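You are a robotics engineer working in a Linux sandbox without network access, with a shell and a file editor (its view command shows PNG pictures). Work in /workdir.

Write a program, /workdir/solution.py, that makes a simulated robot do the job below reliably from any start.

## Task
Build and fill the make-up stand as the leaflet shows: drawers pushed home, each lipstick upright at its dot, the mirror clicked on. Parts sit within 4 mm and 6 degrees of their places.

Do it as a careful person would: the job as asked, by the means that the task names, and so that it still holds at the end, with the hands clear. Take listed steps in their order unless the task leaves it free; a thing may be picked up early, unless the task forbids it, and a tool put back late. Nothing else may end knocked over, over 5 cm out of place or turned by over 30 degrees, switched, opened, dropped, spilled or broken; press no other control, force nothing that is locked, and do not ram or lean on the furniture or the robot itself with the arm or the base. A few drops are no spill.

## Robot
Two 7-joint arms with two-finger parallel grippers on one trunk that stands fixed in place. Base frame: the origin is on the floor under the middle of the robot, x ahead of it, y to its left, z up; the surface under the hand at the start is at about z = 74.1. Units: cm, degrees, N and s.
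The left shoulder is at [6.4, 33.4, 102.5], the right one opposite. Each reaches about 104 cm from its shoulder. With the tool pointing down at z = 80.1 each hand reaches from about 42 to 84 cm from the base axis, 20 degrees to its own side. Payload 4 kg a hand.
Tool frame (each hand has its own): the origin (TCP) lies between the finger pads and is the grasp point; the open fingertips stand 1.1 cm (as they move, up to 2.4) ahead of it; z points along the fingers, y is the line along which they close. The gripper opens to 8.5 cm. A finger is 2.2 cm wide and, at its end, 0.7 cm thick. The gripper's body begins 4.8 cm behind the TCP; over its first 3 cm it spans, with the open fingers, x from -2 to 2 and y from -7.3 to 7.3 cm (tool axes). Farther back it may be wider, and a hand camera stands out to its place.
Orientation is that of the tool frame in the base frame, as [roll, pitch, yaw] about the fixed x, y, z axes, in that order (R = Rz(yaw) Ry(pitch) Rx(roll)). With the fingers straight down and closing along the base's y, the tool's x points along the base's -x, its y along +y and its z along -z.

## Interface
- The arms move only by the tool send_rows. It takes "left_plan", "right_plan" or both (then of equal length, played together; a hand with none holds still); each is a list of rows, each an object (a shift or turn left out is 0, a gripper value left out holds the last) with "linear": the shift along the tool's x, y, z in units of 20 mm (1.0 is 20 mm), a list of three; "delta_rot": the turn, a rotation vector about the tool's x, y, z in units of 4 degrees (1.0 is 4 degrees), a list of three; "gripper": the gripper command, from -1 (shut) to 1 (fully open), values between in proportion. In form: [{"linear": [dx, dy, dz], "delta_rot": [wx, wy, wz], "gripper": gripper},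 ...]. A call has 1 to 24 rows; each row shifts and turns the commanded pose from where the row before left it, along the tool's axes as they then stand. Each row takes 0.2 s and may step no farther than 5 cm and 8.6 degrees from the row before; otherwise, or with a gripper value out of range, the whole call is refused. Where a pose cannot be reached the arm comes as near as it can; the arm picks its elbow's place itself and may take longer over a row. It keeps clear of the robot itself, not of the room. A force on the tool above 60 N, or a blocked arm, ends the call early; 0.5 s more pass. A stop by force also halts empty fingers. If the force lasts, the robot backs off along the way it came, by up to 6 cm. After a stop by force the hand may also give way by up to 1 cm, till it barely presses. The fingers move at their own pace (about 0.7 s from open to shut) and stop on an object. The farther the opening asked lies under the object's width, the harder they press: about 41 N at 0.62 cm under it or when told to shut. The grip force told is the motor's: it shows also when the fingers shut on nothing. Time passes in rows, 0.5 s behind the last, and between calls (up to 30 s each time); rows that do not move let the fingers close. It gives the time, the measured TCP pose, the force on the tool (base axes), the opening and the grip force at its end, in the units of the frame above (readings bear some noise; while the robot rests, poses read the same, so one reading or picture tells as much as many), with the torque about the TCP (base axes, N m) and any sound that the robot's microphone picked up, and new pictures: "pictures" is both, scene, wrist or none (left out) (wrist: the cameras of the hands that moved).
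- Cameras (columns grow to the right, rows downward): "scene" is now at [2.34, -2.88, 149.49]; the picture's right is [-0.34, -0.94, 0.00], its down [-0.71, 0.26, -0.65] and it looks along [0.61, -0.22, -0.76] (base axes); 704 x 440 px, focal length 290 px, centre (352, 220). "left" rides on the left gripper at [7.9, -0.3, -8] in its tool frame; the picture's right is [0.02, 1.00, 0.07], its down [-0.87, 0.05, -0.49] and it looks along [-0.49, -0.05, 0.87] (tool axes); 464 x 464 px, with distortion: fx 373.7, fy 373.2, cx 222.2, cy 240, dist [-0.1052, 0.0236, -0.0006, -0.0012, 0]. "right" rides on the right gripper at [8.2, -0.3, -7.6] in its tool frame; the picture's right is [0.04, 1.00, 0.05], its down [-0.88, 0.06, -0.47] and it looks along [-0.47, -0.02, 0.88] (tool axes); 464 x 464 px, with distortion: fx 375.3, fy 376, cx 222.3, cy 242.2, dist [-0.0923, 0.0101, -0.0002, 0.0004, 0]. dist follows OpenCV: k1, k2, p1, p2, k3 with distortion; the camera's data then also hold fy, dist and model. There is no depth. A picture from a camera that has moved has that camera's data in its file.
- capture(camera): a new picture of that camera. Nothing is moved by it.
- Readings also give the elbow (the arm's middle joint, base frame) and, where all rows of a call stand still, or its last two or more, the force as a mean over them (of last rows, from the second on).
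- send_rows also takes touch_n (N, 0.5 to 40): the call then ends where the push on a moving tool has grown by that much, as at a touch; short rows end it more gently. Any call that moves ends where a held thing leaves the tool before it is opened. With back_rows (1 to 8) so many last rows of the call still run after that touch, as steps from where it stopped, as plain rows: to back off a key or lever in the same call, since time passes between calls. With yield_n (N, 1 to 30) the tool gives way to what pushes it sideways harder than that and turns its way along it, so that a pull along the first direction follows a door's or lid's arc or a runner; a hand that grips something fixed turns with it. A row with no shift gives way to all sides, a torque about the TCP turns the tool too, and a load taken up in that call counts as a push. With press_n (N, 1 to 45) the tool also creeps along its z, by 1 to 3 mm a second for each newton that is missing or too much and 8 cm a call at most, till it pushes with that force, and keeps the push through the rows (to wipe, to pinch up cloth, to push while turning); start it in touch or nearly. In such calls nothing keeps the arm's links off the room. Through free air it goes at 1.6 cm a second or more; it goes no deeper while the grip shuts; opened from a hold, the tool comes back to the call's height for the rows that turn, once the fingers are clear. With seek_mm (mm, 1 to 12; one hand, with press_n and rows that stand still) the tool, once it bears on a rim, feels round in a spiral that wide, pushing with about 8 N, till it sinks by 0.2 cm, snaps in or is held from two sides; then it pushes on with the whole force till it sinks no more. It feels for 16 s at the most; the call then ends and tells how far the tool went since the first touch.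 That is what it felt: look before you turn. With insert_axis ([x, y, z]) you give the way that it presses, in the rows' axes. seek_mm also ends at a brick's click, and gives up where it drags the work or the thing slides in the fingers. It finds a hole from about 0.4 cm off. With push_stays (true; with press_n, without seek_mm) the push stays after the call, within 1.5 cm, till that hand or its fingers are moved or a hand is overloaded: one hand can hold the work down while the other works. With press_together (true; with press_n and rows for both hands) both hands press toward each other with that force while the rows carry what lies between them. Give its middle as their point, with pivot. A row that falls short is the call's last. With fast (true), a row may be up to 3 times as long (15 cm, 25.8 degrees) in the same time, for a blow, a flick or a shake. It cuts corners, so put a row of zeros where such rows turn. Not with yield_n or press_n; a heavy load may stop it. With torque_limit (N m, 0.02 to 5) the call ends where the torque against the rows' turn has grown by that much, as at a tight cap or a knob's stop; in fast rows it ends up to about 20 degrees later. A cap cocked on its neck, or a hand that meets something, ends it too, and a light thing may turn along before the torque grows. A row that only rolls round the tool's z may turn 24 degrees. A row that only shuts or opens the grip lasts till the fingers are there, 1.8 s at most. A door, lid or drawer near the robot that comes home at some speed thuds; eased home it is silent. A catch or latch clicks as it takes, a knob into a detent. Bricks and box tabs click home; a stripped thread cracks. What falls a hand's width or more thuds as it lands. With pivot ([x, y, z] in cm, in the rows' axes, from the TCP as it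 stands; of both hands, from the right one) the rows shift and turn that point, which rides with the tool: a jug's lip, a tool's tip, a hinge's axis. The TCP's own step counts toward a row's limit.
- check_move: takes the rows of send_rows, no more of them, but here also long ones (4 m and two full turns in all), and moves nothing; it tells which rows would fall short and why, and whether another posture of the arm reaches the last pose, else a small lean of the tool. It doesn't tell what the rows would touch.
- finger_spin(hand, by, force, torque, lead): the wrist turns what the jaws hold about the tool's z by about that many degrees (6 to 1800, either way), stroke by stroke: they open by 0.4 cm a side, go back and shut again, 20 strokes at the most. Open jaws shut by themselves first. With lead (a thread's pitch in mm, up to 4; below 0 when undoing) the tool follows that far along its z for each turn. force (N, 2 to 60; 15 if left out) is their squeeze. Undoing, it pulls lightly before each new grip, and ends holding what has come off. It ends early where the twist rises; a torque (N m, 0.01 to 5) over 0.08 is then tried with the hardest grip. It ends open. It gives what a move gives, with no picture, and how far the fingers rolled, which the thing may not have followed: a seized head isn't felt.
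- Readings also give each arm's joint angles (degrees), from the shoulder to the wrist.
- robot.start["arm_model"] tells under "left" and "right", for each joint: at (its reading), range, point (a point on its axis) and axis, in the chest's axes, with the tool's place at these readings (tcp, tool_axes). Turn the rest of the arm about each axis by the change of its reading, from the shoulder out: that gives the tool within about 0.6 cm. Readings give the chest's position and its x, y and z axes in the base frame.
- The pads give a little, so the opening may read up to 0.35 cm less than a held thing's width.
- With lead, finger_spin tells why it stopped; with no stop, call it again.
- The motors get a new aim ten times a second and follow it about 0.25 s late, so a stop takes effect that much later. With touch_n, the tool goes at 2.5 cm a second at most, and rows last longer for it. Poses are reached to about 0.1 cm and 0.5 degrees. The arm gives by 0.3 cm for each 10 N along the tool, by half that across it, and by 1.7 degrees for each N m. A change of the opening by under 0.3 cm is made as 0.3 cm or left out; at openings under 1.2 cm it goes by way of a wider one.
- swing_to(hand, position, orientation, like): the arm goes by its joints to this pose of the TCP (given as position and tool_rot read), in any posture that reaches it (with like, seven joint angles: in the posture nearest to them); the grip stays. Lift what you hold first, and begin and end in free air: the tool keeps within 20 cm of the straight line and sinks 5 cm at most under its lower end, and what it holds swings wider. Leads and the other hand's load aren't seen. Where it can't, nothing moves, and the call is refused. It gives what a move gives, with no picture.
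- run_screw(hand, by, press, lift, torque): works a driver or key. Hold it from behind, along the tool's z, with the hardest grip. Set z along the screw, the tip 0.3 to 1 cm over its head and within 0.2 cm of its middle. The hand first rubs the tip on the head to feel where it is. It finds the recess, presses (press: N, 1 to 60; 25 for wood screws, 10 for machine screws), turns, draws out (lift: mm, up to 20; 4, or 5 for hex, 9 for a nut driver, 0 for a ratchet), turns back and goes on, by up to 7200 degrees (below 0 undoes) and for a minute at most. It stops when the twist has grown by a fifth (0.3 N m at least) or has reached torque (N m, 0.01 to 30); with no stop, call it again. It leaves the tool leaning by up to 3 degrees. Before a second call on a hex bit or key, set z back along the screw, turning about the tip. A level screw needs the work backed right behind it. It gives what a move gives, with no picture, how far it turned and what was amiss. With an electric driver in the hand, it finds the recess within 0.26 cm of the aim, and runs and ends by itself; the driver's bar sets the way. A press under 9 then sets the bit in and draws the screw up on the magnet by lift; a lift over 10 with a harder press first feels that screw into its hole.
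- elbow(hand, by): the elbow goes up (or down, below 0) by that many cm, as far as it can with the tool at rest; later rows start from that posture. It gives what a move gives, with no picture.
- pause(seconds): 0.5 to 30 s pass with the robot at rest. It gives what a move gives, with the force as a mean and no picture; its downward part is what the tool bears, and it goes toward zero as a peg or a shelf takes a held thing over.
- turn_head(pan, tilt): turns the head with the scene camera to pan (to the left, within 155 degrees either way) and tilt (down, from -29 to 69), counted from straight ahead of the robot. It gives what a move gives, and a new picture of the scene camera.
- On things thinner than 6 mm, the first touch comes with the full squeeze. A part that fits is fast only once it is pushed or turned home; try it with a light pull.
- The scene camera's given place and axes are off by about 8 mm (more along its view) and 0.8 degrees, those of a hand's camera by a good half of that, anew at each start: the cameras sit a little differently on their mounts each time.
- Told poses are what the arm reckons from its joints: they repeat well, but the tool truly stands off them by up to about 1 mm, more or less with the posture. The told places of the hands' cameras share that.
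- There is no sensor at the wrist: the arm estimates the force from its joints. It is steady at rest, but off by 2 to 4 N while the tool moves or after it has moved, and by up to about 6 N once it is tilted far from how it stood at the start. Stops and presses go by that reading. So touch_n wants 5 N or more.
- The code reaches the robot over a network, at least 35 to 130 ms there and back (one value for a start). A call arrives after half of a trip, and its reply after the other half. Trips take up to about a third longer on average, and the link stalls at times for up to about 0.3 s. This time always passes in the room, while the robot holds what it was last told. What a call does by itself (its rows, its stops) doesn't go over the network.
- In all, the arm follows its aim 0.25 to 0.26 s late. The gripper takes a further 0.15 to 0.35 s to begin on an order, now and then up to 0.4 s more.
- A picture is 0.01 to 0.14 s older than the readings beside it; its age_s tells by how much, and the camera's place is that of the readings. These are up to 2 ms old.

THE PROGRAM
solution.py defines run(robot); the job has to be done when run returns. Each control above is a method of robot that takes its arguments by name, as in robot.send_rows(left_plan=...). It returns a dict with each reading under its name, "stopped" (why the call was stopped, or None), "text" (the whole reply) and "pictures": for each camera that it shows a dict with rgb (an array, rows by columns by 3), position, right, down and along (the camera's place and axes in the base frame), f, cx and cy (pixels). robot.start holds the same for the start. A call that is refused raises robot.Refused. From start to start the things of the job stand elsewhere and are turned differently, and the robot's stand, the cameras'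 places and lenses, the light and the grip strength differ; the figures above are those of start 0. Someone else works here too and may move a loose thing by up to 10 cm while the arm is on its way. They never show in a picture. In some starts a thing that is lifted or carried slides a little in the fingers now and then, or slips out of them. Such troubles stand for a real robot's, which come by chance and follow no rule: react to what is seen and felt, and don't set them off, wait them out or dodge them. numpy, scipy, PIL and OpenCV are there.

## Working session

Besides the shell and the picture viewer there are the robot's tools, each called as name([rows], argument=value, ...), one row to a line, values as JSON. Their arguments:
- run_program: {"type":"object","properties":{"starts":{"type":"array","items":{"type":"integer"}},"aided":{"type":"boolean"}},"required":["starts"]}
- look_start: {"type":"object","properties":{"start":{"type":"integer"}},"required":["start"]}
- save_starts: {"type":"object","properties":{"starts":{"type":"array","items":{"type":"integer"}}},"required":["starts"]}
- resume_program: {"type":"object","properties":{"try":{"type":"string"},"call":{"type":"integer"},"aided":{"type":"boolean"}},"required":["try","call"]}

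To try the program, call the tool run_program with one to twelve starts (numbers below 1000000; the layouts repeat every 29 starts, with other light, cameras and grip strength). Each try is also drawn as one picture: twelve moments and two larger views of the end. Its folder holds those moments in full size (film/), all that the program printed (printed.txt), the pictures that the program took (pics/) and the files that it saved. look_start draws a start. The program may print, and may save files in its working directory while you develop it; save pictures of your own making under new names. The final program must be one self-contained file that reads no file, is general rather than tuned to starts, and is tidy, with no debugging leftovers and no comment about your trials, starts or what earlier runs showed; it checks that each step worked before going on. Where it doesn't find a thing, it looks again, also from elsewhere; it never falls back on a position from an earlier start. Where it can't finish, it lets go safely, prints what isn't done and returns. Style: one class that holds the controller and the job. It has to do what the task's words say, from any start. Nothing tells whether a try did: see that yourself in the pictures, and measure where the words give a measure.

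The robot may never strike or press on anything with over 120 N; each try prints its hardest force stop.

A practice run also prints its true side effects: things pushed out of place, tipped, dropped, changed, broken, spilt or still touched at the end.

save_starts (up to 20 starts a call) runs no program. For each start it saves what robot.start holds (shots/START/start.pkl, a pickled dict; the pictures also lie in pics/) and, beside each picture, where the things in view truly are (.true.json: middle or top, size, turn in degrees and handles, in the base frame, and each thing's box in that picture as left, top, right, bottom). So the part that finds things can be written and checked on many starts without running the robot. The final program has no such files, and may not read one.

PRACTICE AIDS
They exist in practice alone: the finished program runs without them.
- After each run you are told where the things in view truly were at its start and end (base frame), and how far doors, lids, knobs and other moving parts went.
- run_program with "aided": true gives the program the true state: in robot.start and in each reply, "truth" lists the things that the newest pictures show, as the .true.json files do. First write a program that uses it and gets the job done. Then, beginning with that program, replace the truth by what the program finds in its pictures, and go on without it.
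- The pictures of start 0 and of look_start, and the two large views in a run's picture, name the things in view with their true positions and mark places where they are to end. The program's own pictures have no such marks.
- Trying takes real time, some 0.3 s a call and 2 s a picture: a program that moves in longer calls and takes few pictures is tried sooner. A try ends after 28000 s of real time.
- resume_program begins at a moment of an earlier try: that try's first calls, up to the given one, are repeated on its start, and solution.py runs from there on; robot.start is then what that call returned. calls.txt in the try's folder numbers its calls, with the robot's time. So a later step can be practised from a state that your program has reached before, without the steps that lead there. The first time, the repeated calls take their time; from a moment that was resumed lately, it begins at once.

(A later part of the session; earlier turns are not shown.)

View /workdir/runs/083_start245/film.png

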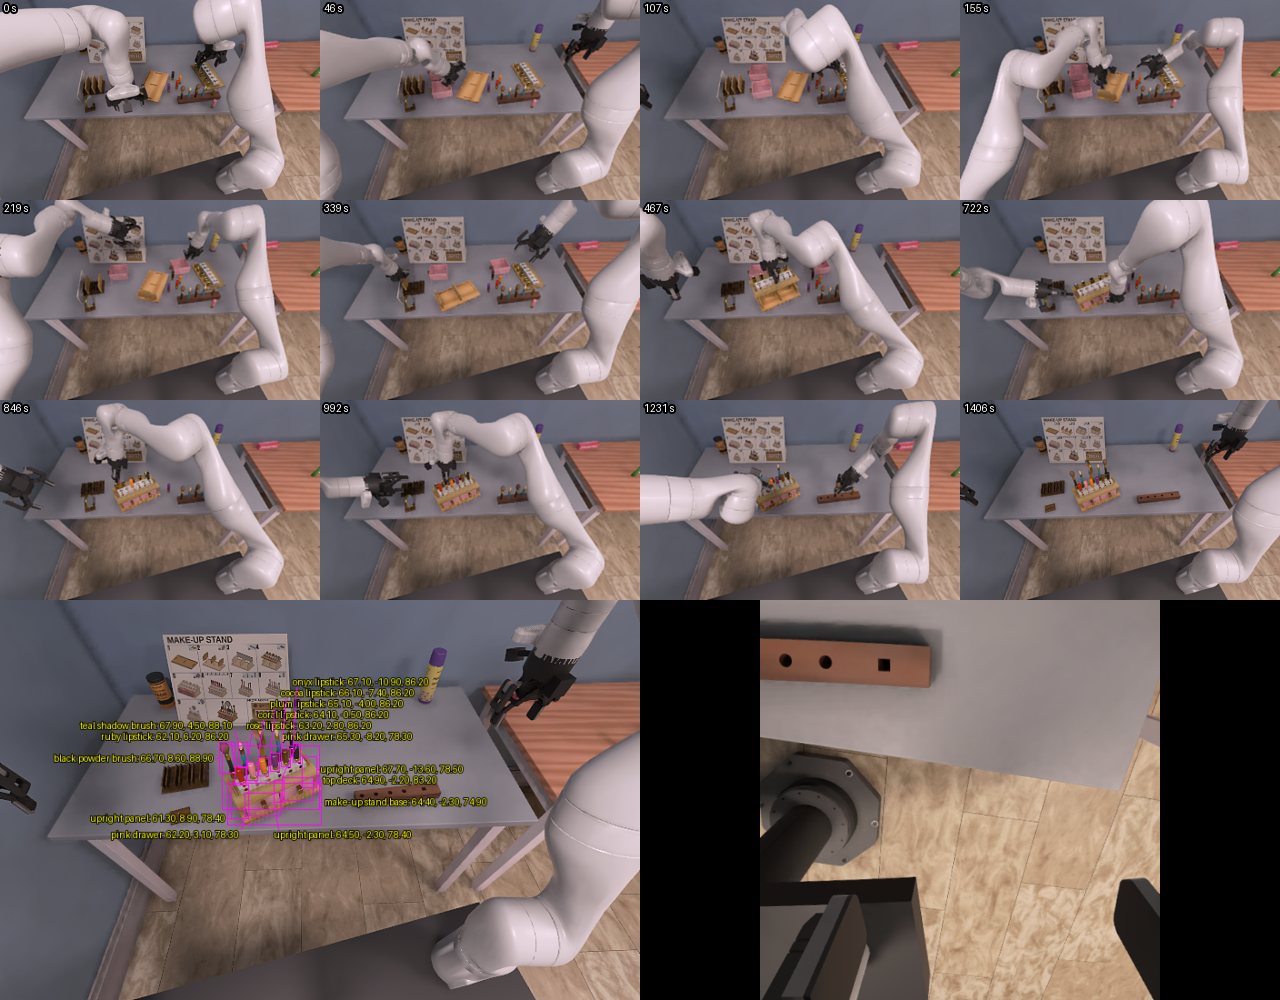

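```bash
cd /workdir && cat src/m_job.py
```

```text
    # ------------------------------------------------------------ the job

    def loose(self, name=None):
        return [item for item in excluding(self.things, self.stand) if name in (None, item.name) and not item.hand]

    def lay_out_places(self):
        """The places of all parts, each with its step in the leaflet and its pose on the part that carries it."""
        def add(step, name, host, *seat):
            seat = pose(np.array(seat) * self.scale)
            self.places.append(Record(step=step, name=name, host=host, seat=seat, on_base=host.on_base @ seat, part=None))
            return self.places[-1]

        base = Record(part=self.base, on_base=pose())
        for x in SLOTS:
            add(2, 'upright', base, x, SLOT_Y, BASE_TOP - TAB)
        add(3, 'back panel', base, 0, GROOVE_Y, BASE_TOP - TAB)
        deck = add(4, 'deck', base, 0, SLOT_Y, BASE_TOP + STOREY)
        for x in BAYS:
            add(5, 'drawer', base, x, DRAWER_Y, BASE_TOP)
        for shade, x in zip(SHADES, HOLES):
            add(6, shade + ' lipstick', deck, x, HOLE_Y, HOLE_FLOOR)
        for name, xs in CUPS.items():
            for x in xs:
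                add(7, name, deck, x, CUP_Y, DECK_TOP)
        add(9, 'mirror', add(8, 'post', deck, 0, CUP_Y, DECK_TOP), 0, 0, POST_TOP)

    def open_places(self):
        return [place for place in self.places if not place.part]

    def plan_delivery(self, places, parts):
        """The cheapest plan to fill one of the places with one of the parts, or None."""
        best = None
        for planner, place, part in itertools.product((self.plan_carry, self.plan_handover), places, parts):
            limit = best.cost if best else np.inf
            if part.name != place.name or planner == self.plan_handover and limit < HANDOVER + 8:
                continue
            seat, points = seat_of(place), self.obstacles(self.stand + [part])
            ends, way_in, extra = [seat], [shift(z=rise) @ seat for rise in (.1, 2, 4)], lambda hold: 0.
            if place.name == 'drawer':
                ends = [seat @ shift(y=-out * self.scale) for out in RELEASES]
                way_in = [seat @ shift(0, y - DRAWN_OUT * self.scale, z) for y, z in ((0, .15), (3, .15), (12, .15), (0, 4))]

                def extra(hold):
                    cost = 2 * hold.place + self.strain(hold.hand, (way_in[0] @ hold.grip.frame)[None])[0]
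                    return cost + self.fit_hand(part, way_in[0], hold.grip, points)[0] if cost < np.inf else cost

            plan = all(gap_to(part.shape, frame, points, 1) > .5 for frame in way_in) and planner(part, ends, extra, limit)
            if plan:
                best, part.place = plan, place
        return best

    def plan_step(self):
        """A plan to fill one of the places that come next in the leaflet, or else to make room for that.
        What has fallen on the stand goes first."""
        step = min(place.step for place in self.open_places())
        places = [place for place in self.open_places() if place.step == step]
        floor_plan = [(item, points) for item, points in self.floor_plan() if item]
        strays = self.in_the_way(floor_plan, [self.base.pose], FOOTPRINT, .1)
        plan = self.plan_delivery(places, strays) or self.plan_delivery(places, self.loose())
        if plan:
            log_plan(plan, plan.part, 'CHOSEN')  #D
            return plan
        wanted = KDTree(np.vstack([points for item, points in floor_plan if item.name == places[0].name]))
        in_front = self.in_the_way(floor_plan, [self.base.pose] * (places[0].name == 'drawer'), FORECOURT, 1.)
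        gaps = [(item, wanted.query(points)[0].min()) for item, points in floor_plan
                if self.movable(item) or item.name == 'back panel' and not item.stays]
        blockers = (list(filter(self.movable, strays + in_front)) or [item for item, gap in gaps if 0 < gap < 4]
                    or [item for item in self.loose(places[0].name) if not item.stays] or [item for item, gap in gaps if gap == 0])
        if not blockers:
            raise RuntimeError(f'no hand can bring the {places[0].name} to its place')
        return self.plan_aside(min(blockers, key=lambda item: item.shape.radius - self.fallen(item)))

    def read_dots(self):
        """Gives each hole in the holder to the lipstick whose colour its dot has."""
        deck, places = self.landmark(), [place for place in self.places if place.name.endswith('lipstick')]
        dots = np.array([(x, DOT_Y, HOLDER_TOP) for x in HOLES]) * self.scale
        middles, spreads = np.array([COLOURS[shade] for shade in SHADES]).transpose(1, 0, 2)
        views = self.look_round(apply(deck.pose, dots.mean(0)), 30, 2)
        self.measure_at_stand(views, [], [])
        misfit = np.zeros((len(dots), len(SHADES)))
        for view in views:
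            points = apply(deck.pose, dots)
            found = evened(sample(tones(view), project(view, camera_of(view), points)), Z)
            misfit += visible(view, points, self.things)[:, None] * norm((found[:, None] - middles) / spreads, axis=2)
        if not misfit.all():
            raise RuntimeError('the dots are not all in sight')
        for place, shade in zip(places, linear_sum_assignment(misfit)[1]):
            place.name = SHADES[shade] + ' lipstick'
        log('DOTS', [place.name[:4] for place in places], np.diag(misfit), (misfit + 99 * np.eye(6)).min(1))  #D
        self.dots_read = True

    def carry_out(self, plan):
        part, hand = plan.part, plan.put.hand
        self.fetch(plan)
        if not part.place:
            return self.set_down(part, plan.put)
        misheld = apart(inverse(part.pose), part.grip.frame)[0] > 2
        if part.name != 'drawer' and (misheld or plan.failures):
            put = self.best_hold(part, self.present_holds(part, [seat_of(part.place)]), self.obstacles())
            if misheld and not put and self.lay_down(part):
                return None
            plan.put = put or plan.put
        self.heard = ''
        (self.slide_in if part.name == 'drawer' else self.insert)(part, plan.put)
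        if part.name == 'mirror':
            self.click_on(part)
        self.let_go(hand, plan.put.opening)
        if part.name != 'drawer':
            self.look_over(part, hand)
            if not self.seated(part):
                raise RuntimeError(f'the {part.name} does not sit right')
        return self.put_in(part)

    def put_in(self, part):
        self.stand.append(part)
        part.place.part = part

    def open_drawers(self):
        return [part for part in self.stand if part.name == 'drawer' and not self.seated(part)]

    def advance(self):
        """Does the next piece of the work."""
        if not any(map(self.held, SIDES)):
            self.plan = None
            if self.open_drawers():
                return self.push_home(self.open_drawers()[0])
            if self.landmark() is not self.base and not self.dots_read:
                return self.read_dots()
            self.way = (self.way or self.plan_stand()) if self.stand[-1].name == 'upright' else None
            rest = (self.way or [])[1:]
            blockers = list(filter(self.movable, self.in_the_way(self.floor_plan(), rest, FOOTPRINT, 1.3)))
            hold = rest and not blockers and self.plan_drag()
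            if hold:
                return self.drag(hold)
            self.plan = self.plan_aside(blockers[0]) if blockers else self.plan_step()
            part = self.plan.part
            hold = part.name == 'deck' and part.place and self.plan.cost > HANDOVER and self.plan_pull(part, self.plan.cost - 8)
            if hold and not hold.blockers:
                return self.pull(part, hold)
            if hold:
                self.plan = self.plan_aside(hold.blockers[0], hold.way)
            if not self.approach(self.plan.part, self.plan.take):
                return None
        return self.carry_out(self.plan)

    # ------------------------------------------------------------ mishaps

    def still_there(self, item, views, enough=SURE):
        """Whether a thing is about where it was, if need be by a closer look; brings its pose up to date."""
        before, upward = item.pose, abs(item.pose[2, :3])
        spread = self.spread(item, np.r_[.25 - .15 * upward, 1 + upward])
        result = fit(item, views, spread, self.things)
        log('still', item.name, result.support, result.amount, difference(before, item.pose))  #D
        if result.support > enough + .1 and result.amount > 15:
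            return True
        item.pose = before
        views = self.look_round(apply(before, item.shape.centre), 22 + item.shape.radius, 2)
        if item.name in PANELS:  # it may have come to lean either way
            lengthwise = np.eye(3)[np.argmax(item.shape.high[:2])]
            self.best_guess(views, item, [before @ turn(lengthwise, angle) for angle in (0, -4, 4, -8, 8, -12, 12)], spread)
        if self.measure(views, [item], [spread])[0] > enough:
            return True
        item.pose = before
        return support(sightings(views, [item], self.things))[1] < 15

    def take_out(self, item):
        """Notes that a thing has no place in the stand."""
        self.stand = excluding(self.stand, [item])
        for place in self.places:
            place.part = None if place.part is item else place.part

    def lose(self, item):
        item.pose, item.hand = self.where(item), None
        self.take_out(item)
        self.things = excluding(self.things, [item])
        self.lost.append(item)

    def inspect_stand(self, views):
        """Checks that the stand is where it was, and that each part on top or in front sits in its place."""
        landmark = self.landmark()
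        before, parts = landmark.pose, list(itertools.takewhile(lambda part: part is not landmark, self.stand[::-1]))
        close = self.look_round(before[:3, 3] + 3 * Z, 36, 4)
        views += close
        after = landmark.pose if self.still_there(landmark, close) else None
        if after is None:
            known, self.things = self.things, excluding(self.things, self.stand)
            try:
                after = self.find(landmark.name, views, before[:3, 3], [(shift(z=before[2, 3] - self.height), 0.)], .28).pose
            finally:
                self.things = known
        landmark.pose = before
        self.shift_stand(after @ inverse(before))
        self.measure_at_stand(close, [], [])
        covered = any(deck.pose[2, 3] > self.height + STOREY for deck in self.loose('deck'))
        for part in () if covered else parts:
            if part.name == 'post' and self.places[-1].part:  # the mirror on it tells more
                continue
            if not self.still_there(part, close, SURE - .12 * (part.name == 'drawer')):  # little more than its knob shows
                self.lose(part)
            elif not self.seated(part) and part.name not in ('drawer', 'mirror'):
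                log('UNSEATED', part.name, self.misplacement(part))  #D
                self.take_out(part)

    def find_again(self, item, views):
        """Finds a thing that has gone from where it was, be it standing, leaning, lying or fallen into its seat."""
        kind, near = self.kinds[item.name], np.r_[apply(item.pose, item.shape.centre)[:2], self.height + 2]
        close = self.look_round(near, 32, 3)
        views += close
        if self.awaited(item) and apart(item.pose, seat_of(item.place))[0] < 13:
            outs = range(13 if item.name == 'drawer' else 1)
            self.best_guess(close, item, [seat_of(item.place) @ shift(y=-out) for out in outs], 2 * IN_STAND)
            if self.measure(close, [item], [IN_STAND])[0] > SURE + .05:
                return self.things.append(item)
        stances = [(kind.stance, kind.sunk)] + [(resting(kind.shape, fall), 0.) for fall in kind.falls]
        perches = [(shift(z=z * self.scale) @ stance, 0.) for stance, _ in stances[1:] for z in LEDGES
                   if abs(stance[2, :2]).max() > .99 or z in LEDGES[1:3]]
        found = self.find(item.name, views, near, stances, perches=perches, height_doubt=.4, tilt_doubt=6)
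        found.pose[2, 3] += max(self.height - apply(found.pose, kind.shape.corners)[..., 2].min(), 0)
        if item.name in PANELS and apply(found.pose, kind.shape.corners)[..., 2].max() < self.height + 1.8:
            self.flatten(found, views)
        log('REFOUND', found.name, found.pose)  #D
        log_fit(self, 'refound', views[-3:], [found])  #D

    def flatten(self, panel, views):
        """Takes a lying panel for flat on the table unless the views speak against that; its two faces are easily mixed up."""
        axes = panel.pose[:3, :3]
        level = resting(panel.shape, aligning(axes @ np.round(axes[2]), Z) @ pose(axes=axes))
        flat, upward = shift(*apply(panel.pose, panel.shape.centre)[:2], self.height) @ level, abs(level[2, :3])
        self.best_guess(views, panel, [flat, panel.pose], np.r_[.3 - .28 * upward, .1 + 2 * upward])

    def fallen(self, item):
        return item.pose[2, 2] < .95 or item.pose[2, 3] > self.height + 1.3

    def awaited(self, item):
        """Whether the place that a thing was last meant for is ready and free."""
        return item.place and item.place.host.part and not item.place.part

    def take_stock(self):
        """Looks at the whole table again after a mishap, and finds what has fallen or has been moved."""
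        for item in self.held('left') + self.held('right'):
            self.play({item.hand: [self.aims[item.hand]] * 5}, 0)
            if self.opening(item.hand) < .06:
                self.lose(item)
            elif item.name != 'drawer' and self.room(item.hand, self.aims[item.hand], self.obstacles()) < .2:  # still in a seat
                self.move(item.hand, shift(z=4) @ self.aims[item.hand], step=.4, touch_n=20)
        for item in self.loose():
            push = item.stays and self.fallen(item) and self.plan_nudge(item)
            if push:
                item.stays = False
                self.nudge(*push)
        self.park_both()
        views = self.sweep()
        self.inspect_stand(views)
        for item in self.loose():
            if item.name != 'leaflet' and not self.still_there(item, views):
                self.lose(item)
        while self.lost:
            self.find_again(self.lost[0], views)
            self.lost.pop(0)
        for item in filter(self.awaited, self.loose()):
            in_bay = item.name == 'drawer' and (abs(self.misplacement(item)) < [1, 12.5, 1, 12, 5, 8]).all()
            if in_bay or self.seated(item) and (item.name != 'mirror' or self.clicked()):
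                self.put_in(item)
        if self.way and len(self.way) > 1:
            self.way = None
        for item in self.held('left') + self.held('right'):
            if self.plan.failures > 2 or item.place and item.place.step > self.open_places()[0].step:
                self.lay_down(item)

    def lay_down(self, item):
        """Puts a held thing on a free spot of the table: standing, or else lying, or else tilted as it is.
        Tells whether there was such a spot."""
        tilted = inverse(levelled(self.where(item), 0)) @ self.where(item)
        for fall in self.rests(item) + [tilted]:
            spots, costs = self.free_spots(item, fall)
            put = self.best_hold(item, self.present_holds(item, spots), self.obstacles(), 70, lambda hold: costs[hold.place])
            if put:
                self.set_down(item, put)
                if fall is tilted:
                    raise RuntimeError(f'the {item.name} may have toppled')
                return True
        return False

    def put_anywhere(self, item):
        """Takes a held thing over the table and lets it go where it first bears on something."""
        hand, inland = item.hand, self.margins > min(item.shape.radius, self.margins.max() - 1)
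        ways = GRID[inland] - self.where(item)[:2, 3]
        self.travel(hand, shift(*min(ways, key=norm)) @ self.aims[hand])
        self.move(hand, shift(z=self.height + 3 - self.aims[hand][2, 3]) @ self.aims[hand], step=.5, touch_n=7)
        self.let_go(hand, self.opening(hand) + 2)

    def withdraw(self):
        """Puts down what the hands hold, and takes the arms out of the way."""
        for put_down in (self.lay_down, self.put_anywhere):
            for item in self.held('left') + self.held('right'):
                with contextlib.suppress(*self.troubles):
                    put_down(item)
            with contextlib.suppress(*self.troubles):
                self.park_both()

    def work(self):
        """Goes on with the job from wherever it stands."""
        if not self.stand:
            self.survey()
            self.size_grips()
            self.stand = [self.base]
            self.lay_out_places()
        for _ in range(3 * len(self.places)):
            if self.open_places() or self.open_drawers():
                log_point(self, len(self.stand))  #D
                self.advance()
        log_point(self, 'end')  #D
        self.plan = None
        self.inspect_stand([])
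        log('FINAL', *[w for part in self.stand[1:] for w in (part.name[:4], round(norm(self.misplacement(part)[:3]), 2), round(norm(self.misplacement(part)[3:])))])  #D
        if self.open_places() or self.open_drawers():
            raise RuntimeError('a part is not in its place')

    def run(self):
        checked, mishaps = False, []  # for each mishap, how many parts were in place
        while not checked and mishaps.count(len(self.stand)) < ATTEMPTS and len(mishaps) < 5 * ATTEMPTS:
            try:
                if mishaps and self.stand:
                    self.take_stock()
                self.work()
                checked = True
            except self.troubles as trouble:
                print(f'Mishap: {trouble}.')
                log('MISHAP', trouble, '>'.join(f.name for f in traceback.extract_tb(trouble.__traceback__)[1:])); log_point(self, 'mishap')  #D
                mishaps.append(len(self.stand))
                if self.plan:
                    self.plan.take.grip.cost += 4
                    self.plan.failures += 1
        self.withdraw()
        undone = [item.name for item in self.open_drawers() + self.open_places()] if self.stand else ['the whole stand']
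        undone = undone[:1] + [f'{len(undone) - 1} more'] * (len(undone) > 1)  #D
        print('The stand is built and filled.' if checked else f'Not done: {", ".join(undone) or "the last check"}.')
```

```bash
cd /workdir && cat src/j_put.py
```

```text
    # ------------------------------------------------------------ taking and putting

    def approach(self, part, hold):
        """Brings a hand before a part and takes a close look; tells whether the part lies about as the hold supposes."""
        def poise():
            self.set_opening(hand, hold.opening)
            self.travel(hand, goal @ shift(z=-STAND_OFF), [goal, shift(z=8) @ goal])
            return [self.picture(hand)]

        def from_all_sides():
            from_aside = self.look_round(apply(before, part.shape.centre), 25 + part.shape.radius, 3)
            return poise() + from_aside

        hand, before = hold.hand, part.pose
        goal, upward = self.where(part) @ hold.turned @ hold.grip.frame, abs(self.where(part)[2, :3])
        spread = np.r_[.25, .25, .25, 2, 2, 2] if part.hand else np.r_[.2 - .16 * upward, .3 + 2 * upward]
        views = poise()
        if part.name == 'post' and not part.hand and upward[2] > .9:  # from afar, it doesn't show how it is turned
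            self.best_guess(views, part, [before @ turn(Z, wrapped(angle, 90)) for angle in range(0, 90, 9)], spread)
        elif part.shape.radius > 6 and not part.sunk and not excluding([part], self.loose()):  # shifted lengthwise, it looks alike
            guesses = [before] + [before @ pose(axis * way) for axis in np.eye(3)[upward < .1] for way in np.arange(-10.5, 11)]
            self.best_guess(views, part, guesses, spread)
            if apart(before, part.pose)[0] > .8:
                views = from_all_sides()
                self.best_guess(views, part, guesses, spread)
        elif part.sunk and support(sightings(views, [part], self.things))[1] < 15:  # a brush's head may hide its handle
            views = from_all_sides()
        if self.measure(views, [part], [spread])[0] < SURE - .1 * (self.kinds[part.name].symmetry > 2):
            part.pose = before
            raise RuntimeError(f'the {part.name} is not where it was')
        distance, angle = apart(before, part.pose)
        return distance < .8 and angle < 8

    def grasp(self, part, hold):
        """Closes a hand on the part that it has approached."""
        hand, frame, width = hold.hand, hold.grip.frame, hold.grip.width
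        part.pose = part.pose @ hold.turned
        goal = self.where(part) @ frame
        lead = self.steer(hand, goal @ shift(z=-4.2), 2 * Z, (hold.opening - width) / 7)
        if self.move(hand, goal @ lead, touch_n=9) and apart(self.tool(hand), goal)[0] > .5:
            self.move(hand, goal @ shift(z=-STAND_OFF))
            raise RuntimeError(f'the fingers met something on their way to the {part.name}')
        if width > 4.4:  # a panel's edges offer little hold, so the fingers feel their way down beside them
            self.set_opening(hand, width + .5)
            self.move(hand, goal @ lead @ shift(z=.6), step=.08, touch_n=5)
        for opening in (width - 1, 0) if width > 4.4 else (0,):
            self.set_opening(hand, opening)
            if abs(self.opening(hand) + .1 - width) > .35 or self.opening(hand) < .06:
                self.let_go(hand, max(hold.opening, self.opening(hand) + 1))
                raise RuntimeError(f'the fingers did not close on the {part.name}')
        sliding = difference(frame, inverse(self.where(part)) @ self.tool(hand)) * [1, 0, 1, 0, 1, 0]
        part.pose, part.hand, part.grip = inverse(nudged(frame, sliding)), hand, hold.grip

    def lift(self, part):
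        """Lifts a grasped part. So that nothing comes along, it is first righted if it leans in its seat, and in a holder it
        is twisted to and fro. At full stretch the arm may be too weak for it; then it is drawn nearer until it rises."""
        hand, start, foot = part.hand, self.aims[part.hand], pose(self.where(part)[:3, 3])
        if self.awaited(part) and apart(foot, seat_of(part.place))[0] < .7 and self.where(part)[2, 2] > .95:
            start = foot @ aligning(self.where(part)[:3, 2], Z) @ inverse(foot) @ start
            self.move(hand, start, step=.1, touch_n=15)
        twists = [foot @ shift(z=rise) @ turn(Z, 4 * np.sin(21 * rise)) @ inverse(foot) @ start
                  for rise in np.arange(0, 1.15 * part.sunk + .01, .05)]
        top, nearer = shift(z=part.sunk + 3) @ start, pose(1.5 * unit((shoulder(hand) - start[:3, 3]) * [1, 1, 0]))
        self.play({hand: twists + straight([twists[-1], top], .5)}, touch_n=40)
        part.sunk = 0.
        for _ in range(8):
            if self.tool(hand)[2, 3] < top[2, 3] - .6 and self.room(hand, nearer @ top, self.obstacles()) > .5:
                top = nearer @ top
                self.move(hand, top, step=.5, touch_n=40)
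        log_drop(self, part)  #D
        self.check_held(part)

    def fetch(self, plan):
        """Gets a part into the hand that is to put it down."""
        part, hand = plan.part, plan.take.hand
        if not part.hand:
            self.grasp(part, plan.take)
            self.lift(part)
        if part.hand != plan.put.hand:
            self.check_sag(part)
            self.travel(hand, plan.meeting.offered @ inverse(part.pose))
            self.check_held(part)
            self.measure_in_hand(self.both_views(hand, part), part)
            self.approach(part, plan.meeting)
            self.grasp(part, plan.meeting)
            self.let_go(hand, plan.take.grip.width + 1.2)
            self.check_held(part)
        self.check_sag(part)
        if hand != part.hand:
            self.park(hand)

    def check_sag(self, part):
        if part.name == 'deck':
            self.measure_in_hand([self.picture(part.hand)], part)

    def measure_in_hand(self, views, part, measure=None):
        """Measures a held part, which may have slid down between the pads, and tells whether it was made out.
        If that is in doubt, it may have swung there, or have been moved before the fingers closed."""
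        measure = measure or (lambda: self.measure(views, [part], [self.in_hand_spread(part)]))
        before, gripped, pivot = part.pose, inverse(part.grip.frame), pose(part.grip.point * self.scale)
        down = unit(self.tool(part.hand)[2, :3] * [-1, 0, -1])
        slid = [pose(way * down) @ gripped for way in np.arange(0, 4.1, .8)]
        swung = [before @ pivot @ turn(part.grip.closing, angle) @ inverse(pivot)
                 for angle in range(-84, 85, 7) if abs(angle) < 40 or part.name == 'deck']
        moved = [pose(way * np.cross(down, Y)) @ gripped for way in np.arange(-8, 8.1, .8) if abs(way) < part.shape.high[:2].max()]
        trials = [(SURE, before)]
        for guesses in (slid + swung * (part.name == 'deck'), swung + moved):
            if trials[-1][0] < SURE + .1:
                self.best_guess(views, part, [before] + guesses, self.in_hand_spread(part))
                trials.append((measure()[0], part.pose))
        share, part.pose = max(trials, key=first_of)
        return share > SURE

    def check_held(self, part):
        if self.opening(part.hand) < .06:
            raise RuntimeError(f'the {part.name} has slipped out of the fingers')

    def let_go(self, hand, opening):
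        self.set_opening(hand, opening)
        for part in self.held(hand):
            part.pose, part.hand = self.where(part), None
        self.move(hand, self.aims[hand] @ shift(z=-STAND_OFF), step=1.2)

    def steer(self, hand, goal, tip, tolerance=.05):
        """Moves to a pose and takes out the arm's lag until a point on the tool is in place; returns the aim's lead."""
        start, lead = self.aims[hand], pose()
        for _ in range(4):
            if self.move(hand, goal @ lead, step=.7, touch_n=20):
                self.move(hand, start)
                raise RuntimeError(f'the {hand} hand met something')
            miss = difference(self.tool(hand), goal)
            if norm((apply(goal, tip) - apply(self.tool(hand), tip)) * [1, 1, .5]) < tolerance and norm(miss[3:]) < 7 * tolerance:
                break
            lead = nudged(lead, .7 * miss)
        return lead

    def lower(self, part, end, depth, force=14):
        """Lowers a held part into a seat of that depth; returns how far it stops short."""
        hand, goal = part.hand, end @ inverse(part.pose)
        lead = self.steer(hand, shift(z=depth + .3) @ goal, part.pose[:3, 3])
        self.move(hand, shift(z=-.06) @ goal @ lead, step=.22, touch_n=force)
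        return self.where(part)[2, 3] - end[2, 3]

    def in_hand_spread(self, part, doubt=1):
        """How far a part may have slid and turned between the pads."""
        closing = part.grip.closing
        return np.r_[.06 + .35 * doubt * (1 - closing), .6 + 3 * doubt * closing]

    def sight(self, part, doubt):
        """Measures a held part against the stand, and the mirror also against its post; tells whether it was made out."""
        self.check_held(part)
        items, spreads, views = [part], [self.in_hand_spread(part, doubt)], self.both_views(part.hand, part, (99, 99, 3.5))
        if part.name == 'mirror':
            items, spreads = items + [part.place.host.part], spreads + [[.08, .08, .05, 1, 1, 1.5]]
        return self.measure_in_hand(views, part, lambda: self.measure_at_stand(views, items, spreads, doubt))

    def insert(self, part, put):
        """Lowers a held part into its seat in the stand. One that has swung in the fingers is righted and measured anew first."""
        def poise():
            goal = seat_of(part.place) @ put.turned @ inverse(part.pose)
            self.travel(hand, hover @ goal, [goal, goal @ shift(z=-STAND_OFF)])

        hand, depth = part.hand, self.kinds[part.name].depth * self.scale
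        above = depth + HOVER + .09 * part.shape.high[:2].max()
        hover = pose(above * Z + .9 * (part.name == 'back panel') * self.base.pose[:3, 1])
        poise()
        for doubt in (1, 2, 3, 2, 1):
            before = part.pose
            if not self.sight(part, doubt):
                continue
            if apart(before, part.pose)[1] > 3.5:
                gap = self.clearance(part.shape, [self.where(part)], self.obstacles(), 1)
                log('SWUNG', part.name, difference(before, part.pose), gap)  #D
                poise()
                if gap < .3:
                    raise RuntimeError(f'the {part.name} may have brushed the stand')
                continue
            end = seat_of(part.place) @ put.turned
            caught = self.lower(part, end, depth) > .3
            if caught:
                self.play({hand: [self.aims[hand]] * 2}, press_n=12, seek_mm=4, insert_axis=(-self.aims[hand][2, :3]).tolist())
            self.check_held(part)
            short = self.where(part)[2, 3] - end[2, 3]
            log('short', part.name, short)  #D
            if short < .3 and (depth > TAB * self.scale or not self.sight(part, 1 + caught) or self.seated(part)):
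                return
            self.move(hand, shift(z=above - short) @ self.aims[hand], step=.8)
            self.aims[hand] = self.tool(hand)
        raise RuntimeError(f'the {part.name} does not go in')

    def clicked(self):
        return 'snap' in self.heard or 'click' in self.heard

    def click_on(self, mirror):
        """Presses the held mirror straight down on its pin, harder and harder, until it is heard to click."""
        hand, start, pressed = mirror.hand, self.tool(mirror.hand), np.zeros(3)
        while not self.clicked() and self.state[hand + '_wrist_force'][2] < 45 and pressed[2] > -7:
            step = (start - self.tool(hand))[:3, 3] * [1, 1, 0] - .35 * Z
            self.move(hand, pose(step) @ self.aims[hand], step=.2)
            pressed += step
        log('press', difference(seat_of(mirror.place), self.where(mirror)), self.state[hand + '_wrist_force'], self.heard)  #D
        sunk = start[2, 3] - self.tool(hand)[2, 3]
        self.move(hand, pose((3 * (not self.clicked()) - sunk) * Z - pressed) @ self.aims[hand], step=.4)
        if not self.clicked():
            raise RuntimeError('the mirror does not click')

    def slide_in(self, drawer, put):
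        """Rests the rear of a held drawer on the base and leads it into its bay, one corner after the other, and on as far
        as the hand has room."""
        hand, last, rear = drawer.hand, RELEASES[put.place], shift(y=drawer.shape.high[1])

        def tool_at(out, aside=0., yaw=0., rise=0.):
            slant = rear @ turn(Z, yaw) @ turn(X, -.8) @ inverse(rear)
            return seat_of(drawer.place) @ shift(aside, -out * self.scale, rise) @ slant @ inverse(drawer.pose)

        self.travel(hand, tool_at(DRAWN_OUT, rise=.6), [tool_at(last)])
        for doubt, side in ((1, 1), (2, -1), (3, 1), (2, -1)):
            if not self.sight(drawer, doubt):
                continue
            self.move(hand, tool_at(ON_LEDGE, rise=.5), step=.5, touch_n=7)
            lead = self.steer(hand, tool_at(ON_LEDGE), (drawer.pose @ rear)[:3, 3], .1)
            entry = (AT_MOUTH + .8, -.3, 5), (AT_MOUTH, -.3, 5), (AT_MOUTH, .3, 5), (AT_MOUTH - .5, .3, 0), (AT_MOUTH - 1, 0, 0)
            self.move(hand, *[tool_at(out, side * aside, side * yaw) @ lead for out, aside, yaw in entry], step=.25, touch_n=15)
            with contextlib.suppress(RuntimeError):
                if self.sight(drawer, 3) and self.misplacement(drawer)[1] > (.4 - AT_MOUTH) * self.scale:
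                    self.move(hand, tool_at(last) @ lead, step=.5, touch_n=10)
                    log('slid', difference(seat_of(drawer.place), self.where(drawer)))  #D
                    if self.misplacement(drawer)[1] > -RELEASES[-1] - .7:
                        return
            log('CAUGHT', difference(seat_of(drawer.place), self.where(drawer)))  #D
            self.move(hand, tool_at(ON_LEDGE) @ lead, tool_at(DRAWN_OUT, rise=.6), step=.5, touch_n=15)
        raise RuntimeError('the drawer does not go in')

    def plan_push(self, drawer):
        """The hand and the pose of its shut fingers, in the drawer's frame, with which to push on the knob."""
        points, options = self.obstacles([drawer]), []
        ends = np.array([seat_of(drawer.place), drawer.pose @ shift(y=-1.5), drawer.pose @ shift(0, -1.5, 4)])
        for push in self.pushes:
            free = self.clearance(hand_shape(0.), ends @ push.frame, points, 1.5)
            options += [(2 * self.strain(hand, ends @ push.frame).max() + push.cost + 2.5 / free, hand, push.frame)
                        for hand in SIDES if free > .25]
        cost, hand, frame = min(options, key=first_of, default=(np.inf, None, None))
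        if cost == np.inf:
            raise RuntimeError('no hand reaches the knob')
        return hand, frame

    def push_home(self, drawer):
        """Pushes on a drawer's knob with shut fingers until the drawer meets the back panel."""
        def poise(*later):
            self.set_opening(hand, 0)
            self.travel(hand, drawer.pose @ shift(0, -1.5, 4) @ frame, later)

        hand, frame = self.plan_push(drawer)
        poise(seat_of(drawer.place) @ frame)
        self.look_over(drawer, hand)
        poise()
        if not self.move(hand, drawer.pose @ shift(y=-1.2) @ frame, touch_n=9):
            home = seat_of(drawer.place)
            self.move(hand, home @ shift(y=.12) @ frame, step=.35, touch_n=7)
            drawer.pose = home @ shift(y=min(difference(home, self.tool(hand) @ inverse(frame))[1], 0))
            self.move(hand, drawer.pose @ shift(y=-1.5) @ frame, step=.7)
        self.move(hand, shift(z=6) @ self.aims[hand])
        self.look_over(drawer, hand)
        if not self.seated(drawer):
            raise RuntimeError('the drawer is not home')

    def look_over(self, part, hand):
        """Measures a part that has been let go in the stand."""
        views = self.both_views(hand, part, (99, -5 if part.name == 'drawer' else 99, 99))
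        if self.measure_at_stand(views, [part], [IN_STAND])[0] < SURE:
            raise RuntimeError(f'the {part.name} is not in its place')
        log('PLACED', part.name, self.misplacement(part))  #D

    def misplacement(self, part):
        """The step from where a part's middle belongs to where it is."""
        seat, middle = seat_of(part.place), pose(part.shape.centre)
        nearest = min(self.where(part) @ self.kinds[part.name].turns, key=lambda frame: apart(frame, seat)[1])
        return self.spread(part, difference(seat @ middle, nearest @ middle))

    def seated(self, part):
        step, headroom = self.misplacement(part), .3 * (part.name == 'drawer')
        return norm(np.r_[step[:2], max(step[2] - headroom, 0)]) < .36 and step[2] > -.6 and norm(step[3:]) < 5
```

```bash
cd /workdir && cat src/c_parts.py; grep -n "def seat_of" -A12 src/*.py
```

```text
# ---------------------------------------------------------------- the parts
# Each part's frame lies at the middle of its foot, as the part sits in the stand: x along the stand, y to its rear.
# The sizes are nominal; the kit's true scale is measured in the pictures.

SLOTS = (-11.8, 0., 11.8)
HOLES = (-9., -5.4, -1.8, 1.8, 5.4, 9.)
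CUPS = {'powder brush': (-10., 10.), 'shadow brush': (-5.6, 5.6)}
BAYS = (-5.9, 5.9)
HOLDER_HOLES = np.array([0, 4.5, 9, 13.5, 20])  # in which the brushes and the post come
FOOTPRINT = np.array([(-13.2, 13.2), (-7.5, 7.5)])
FORECOURT = np.array([(-11.3, 11.3), (-21.6, -7.5)])  # where the drawers are led in
ROUND = 24  # the number of ways round in which a round part is tried
DEEP_GRIP = 2.7  # how low an upright is held to slide the base by it
PANELS = ('upright', 'back panel')
SHADES = ('ruby', 'rose', 'coral', 'plum', 'cocoa', 'onyx')
SLOT_Y, GROOVE_Y, DRAWER_Y, HOLE_Y, DOT_Y, CUP_Y = .1, 6.55, .2, .1, -1.68, 5.2
BASE_TOP, TAB, STOREY, DECK_TOP, HOLE_FLOOR, HOLDER_TOP, CUP_TOP, POST_TOP, PIN = 1.4, .8, 5.8, .9, 1.3, 2.9, 3.7, 7., 1.25


def base_items():
    items = box(13.2, 7.5, (.22, BASE_TOP), 'wood') + box(12.4, 6.7, (0, .22), '', False)
    return items + rim(0, GROOVE_Y, BASE_TOP, 12.05, .335) + sum((rim(x, SLOT_Y, BASE_TOP, .44, 2.55) for x in SLOTS), [])


def upright_items():
    items = [item for item in box(.4, 6, (TAB, TAB + STOREY), 'wood') if item[0] == 'solid' or abs(item[1][1]) > 2.5]
    return items + [item for item in box(.38, 2.48, (.05, 7.3), 'wood')
                    if item[0] == 'solid' or not TAB < item[1][2] < TAB + STOREY]


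def deck_items():
    items = box(13.2, (-6.6, 7.4), (0, DECK_TOP), 'wood') + box(10.8, (-2.4, 1.8), (DECK_TOP, HOLDER_TOP), 'white')
    items += box(1.18, (CUP_Y - 1.18, CUP_Y + 1.18), (DECK_TOP, CUP_TOP), 'brass') + rim(0, CUP_Y, CUP_TOP, .64, .64)
    for x in SLOTS[::2]:
        items += rim(x, 0, DECK_TOP, .44, 2.55)
    for x in HOLES:
        items += ring((x, HOLE_Y, HOLDER_TOP), 1.) + ring((x, DOT_Y, HOLDER_TOP), .47)
    for x in sum(CUPS.values(), ()):
        items += rod(x, CUP_Y, (DECK_TOP, CUP_TOP), .9, 'brass')
    return items


def drawer_items():
    items = [item for item in box(5.35, 6, (0, 5.45), 'pink') if item[0] == 'edge'] + rim(0, 0, 5.45, 4.96, 5.61)
    for side in (-1, 1):
        items += box((4.96 * side, 5.35 * side), 6, (0, 5.45), 'pink', False)
        items += box(5.35, (5.61 * side, 6 * side), (0, 5.45), 'pink', False)
    return items + box(5.35, 6, (0, .4), 'pink', False) + box(.75, (-7.95, -6), (2.05, 4.1), 'brass')


def lipstick_items(shade):
    items = rod(0, 0, (0, 2.55), .94, 'brass') + rod(0, 0, (2.55, 7.1), .94, shade)
    return items + ring(.05 * Z, .92) + ring(2.55 * Z, .94) + ring(7.08 * Z, .92)


def brush_items(handle, head, heights, radii):
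    items = rod(0, 0, (0, 7.5), .6, handle) + rod(0, 0, (7.5, 9.5), .6, 'brass') + ring(.05 * Z, .58) + ring(7.5 * Z, .6)
    for low, high, radius in zip(heights, heights[1:], radii):
        items += rod(0, 0, (low, high), radius, head, False)
    return items


def mirror_items():
    disc = shift(z=5.65) @ turn(X, 90)
    items = [('solid', disc, np.array([4, 4, .42]), True, 'brass'), ('solid', disc, np.array([3.7, 3.7, .6]), True, '')]
    for radius, y in ((4, -.42), (4, .42), (3.7, -.6), (3.7, .6)):
        items += ring((0, y, 5.65), radius, (X, Z))
    return items + rod(0, 0, (0, 1.7), .86, 'brass') + ring(.05 * Z, .84)


def leaflet_items():
    """The board, with the wooden patches of its two boldest drawings."""
    patches = ((6.1, 18.4), (1.7, 3.5)), ((6.1, 18.4), (5.4, 7.7)), ((-5, -1), (2.4, 4))
    return box(20.9, (0, .2), (0, 29.7), '') + sum((box(xs, (-.06, 0), zs, 'wood', False) for xs, zs in patches), [])


def grips(width, closing, xs, ys, zs, cost=0., leans=range(-60, 61, 10), reach=1.):
    """Ways to hold a part: the fingers close along an axis, lean about it and reach so far past one of the points."""
    return [Record(width=width, closing=closing, point=np.array(point, float), lean=lean, flip=flip, reach=reach,
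                   cost=cost + .6 * norm(np.abs(point) - np.abs([xs[0], ys[0], zs[0]])),
                   axes=aligning(Y, closing) @ turn(Y, lean) @ FINGERS_DOWN @ turn(Z, flip))
            for point in itertools.product(xs, ys, zs) for flip in (0, 180) for lean in leans]


def low_grips(width, closing, xs, ys, zs, height, downs=(-90, 90)):
    """Grips for a fallen part, whose points lie at that height above the table; at the leans in downs the tool points down."""
    return [grip for down in downs for tilt in (0, -15, 15, -30, 30) for slope in [np.radians(abs(tilt))]
            for grip in grips(width, closing, xs, ys, zs, 8 + .15 * abs(tilt) / height, [down + tilt],
                              (.95 * height - .14 - 1.1 * np.sin(slope)) / np.cos(slope))]


def tipped(axis, *angles):
    return [turn(axis, angle) for angle in angles]


PUSHES = grips(0, X, [0], [-13], [3.5], leans=range(-30, 61, 15)) + grips(0, Y, [0], [-13], [3], 2, range(-45, 46, 15))


def all_kinds():
    """Each kind of thing: how many ways round it looks the same, its grips, the depth of its seat, the ways in which it
    may fall, and how high it stands at first and how deep in its holder."""
    def kind(items, symmetry, holds=(), depth=0., falls=tipped(X, 25, 50, 72, 90, 108), stance=pose(), sunk=0.):
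        return Record(shape=shape(items), symmetry=symmetry, stance=stance, sunk=sunk, depth=depth, falls=falls,
                      turns=np.array([turn(Z, 360 * i / symmetry) for i in range(symmetry)]),
                      grips=[grip for grip in holds if symmetry == 1 or grip.closing[2] or not grip.flip])

    raised, cup, leaning = shift(z=.38), CUP_TOP - DECK_TOP, (0, 18, 36, 54, 72, 90)
    upright = (grips(.8, X, [0], [0, -2, 2, -4.6, 4.6], [5.2, 6.2]) + grips(.8, X, [0], [0], [6.95], 4)
               + grips(.8, X, [0], [0], [DEEP_GRIP], 8) + grips(.8, X, [0], [0], [7.7], 30)
               + grips(.8, X, [0], [-5.5, 5.5, -6.2, 6.2], [5.2], 12) + grips(4.96, Y, [-.8, .8], [0], [7.3], 20, [0], .37)
               + low_grips(STOREY, Z, [0], [-4.2, 4.2], [TAB + STOREY / 2], .4))
    panel = grips(.6, Y, [-2.5, 2.5, -5, 5, -8, 8], [0], [4.4, 5.5]) + low_grips(6.47, Z, [0, -4, 4, -8, 8], [0], [3.27], .3, [0])
    finely = range(-65, 66, 5)
    deck = (grips(4.2, Y, [0], [-.3], [2.3]) + grips(4.2, Y, [0], [-.3], [2.7], 4, finely)
            + grips(4.2, Y, [-2.8, 2.8], [-.3], [2.3, 2.7], 28, finely) + grips(4.2, Y, [-7, 7], [-.3], [2.3, 2.7], 56)
            + grips(2.36, X, [0], [CUP_Y], [2.7, 3.1], 40, finely))
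    drawer = (grips(.39, Y, [-2.4, 2.4], [-5.8], [4]) + grips(.39, Y, [0], [5.8], [4], 3)
              + grips(.39, X, [-5.15, 5.15], [-3.5], [4], 9) + grips(1.5, X, [0], [-7.4, -7.9], [3.1], 6, range(-30, 211, 15))
              + grips(2.05, Z, [0], [-7.4], [3.08], 9, range(-90, 91, 30)))
    brush = grips(1.2, Y, [0], [0], [7, 6, 8, 4.5]) + low_grips(1.2, Y, [0], [0], [7, 3.5], .6)
    post = grips(1.2, Y, [0], [0], [5.4]) + low_grips(1.2, Y, [0], [0], [5.4, 2], .6)
    mirror = grips(1.2, Y, [0], [0], [6.7]) + low_grips(1.72, X, [0], [0], [.2], .86)
    lipstick = (grips(1.88, Y, [0], [0], [5.3]) + low_grips(1.88, Y, [0], [0], [5.3, 1.8], .94)
                + grips(7.1, Z, [0, -.4, .4], [0], [3.55], 24, [0], .3)
                + grips(1.88, Y, [0], [0], [3.5], 16, (-105, -90, -75, 75, 90, 105), .35))
    return {
        'base': kind(base_items(), 1, falls=()),
        'upright': kind(upright_items(), 2, upright, TAB,
                        tipped(Y, *leaning) + [prop @ turn(Y, 90) for prop in tipped(X, 28, 55, 78)], raised, 1.2),
        'back panel': kind(box(12, .3, (.03, 6.5), 'white'), 2, panel, TAB,
                           tipped(X, *leaning) + [turn(Y, 20) @ turn(X, 90)], raised),
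        'deck': kind(deck_items(), 1, deck, TAB, ()),
        'drawer': kind(drawer_items(), 1, drawer, falls=tipped(X, -90, -15, 15, 180) + tipped(Y, -90, -15, 15, 90)),
        'powder brush': kind(brush_items('ebony', 'sable', (9.5, 10.6, 12.8, 13.4), (.9, 1.3, .9)),
                             ROUND, brush, cup, stance=raised, sunk=2.3),
        'shadow brush': kind(brush_items('teal', 'cream', (9.5, 11.1, 11.8), (.55, .35)), ROUND, brush, cup, stance=raised, sunk=2.3),
        'post': kind(box(.6, .6, (0, POST_TOP), 'gold') + rod(0, 0, (POST_TOP, POST_TOP + PIN), .29, 'gold'),
                     4, post, cup, stance=raised, sunk=2.3),
        'mirror': kind(mirror_items(), 2, mirror, PIN, tipped(X, 20, 45, 70, 90, 105), shift(z=.9)),
        'leaflet': kind(leaflet_items(), 1, falls=(), stance=turn(X, -30)),
        **{shade + ' lipstick': kind(lipstick_items(shade), ROUND, lipstick, HOLDER_TOP - HOLE_FLOOR) for shade in SHADES}}


def resting(body, turned):
    """The pose in which a shape, so turned, lies on the floor of its frame."""
    corners = apply(turned, body.corners)
    return shift(*-apply(turned, body.centre)[:2], -corners[..., 2].min()) @ turned


def seat_of(place):
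    return place.host.part.pose @ place.seat


def fingertip(opening):
    """How far the fingertips stand ahead of the TCP."""
    return np.sqrt(5.749 ** 2 - (opening / 2 - .57) ** 2) - 3.3


@functools.lru_cache(maxsize=None)
def hand_shape(opening, skin=False):
    gap, tip = opening / 2, fingertip(opening)
    boxes = [(2, 6.3 + gap / 4, (-9.8, -4.75)), ((-5.4, -3), 1.5, (-12.3, -8.2)),
             ((6.4, 9.9), 1.7, (-11.6, -7.6)), ((3, 8), 1.7, (-14, -10.5)), ((3.8, 7.6), 4.7, (-17, -14))]
    items = rod(0, 0, (-14, -8.5), 3.9, '', False) + rod(0, 0, (-36, -14), 4.9, '', False)
    for side in (-1, 1):
        def span(inner, outer):
            return side * inner, side * min(outer, 7.4)

        boxes += [(1.1, span(gap, gap + .7), (tip - 3.75, tip)), (.8, span(gap + .1, gap + 1.25), (tip - 4.2, tip - .65)),
                  (1.35, span(gap + .1, gap + 3), (tip - 5.8, tip - 4.2)),
                  (1.95, span(gap + .1, gap + 1.4), (tip - 5.8, tip - 4.4)),
                  (1.95, span(.7 * gap + .2, gap + 4.4), (-4.75, tip - 5.6))]
        for x, y in ((1.103, .156), (1.103, .664), (-1.088, .005)):
            items += line((x, side * (gap + y), tip - 3.4), (x, side * (gap + y), tip - .5), step=.2)
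        items += line((-.7, side * gap, tip + .01), (.7, side * gap, tip + .01), step=.15)
        for x, z in ((1.06, tip - .272), (1.1, tip - 3.732)):
            items += line((x, side * (gap + .18), z), (x, side * (gap + .6), z), step=.05)
    return shape(items + sum((box(*limits, '', False) for limits in boxes), []), skin)
src/c_parts.py:152:def seat_of(place):
src/c_parts.py-153-    return place.host.part.pose @ place.seat
src/c_parts.py-154-
src/c_parts.py-155-
src/c_parts.py-156-def fingertip(opening):
src/c_parts.py-157-    """How far the fingertips stand ahead of the TCP."""
src/c_parts.py-158-    return np.sqrt(5.749 ** 2 - (opening / 2 - .57) ** 2) - 3.3
src/c_parts.py-159-
src/c_parts.py-160-
src/c_parts.py-161-@functools.lru_cache(maxsize=None)
src/c_parts.py-162-def hand_shape(opening, skin=False):
src/c_parts.py-163-    gap, tip = opening / 2, fingertip(opening)
src/c_parts.py-164-    boxes = [(2, 6.3 + gap / 4, (-9.8, -4.75)), ((-5.4, -3), 1.5, (-12.3, -8.2)),
```

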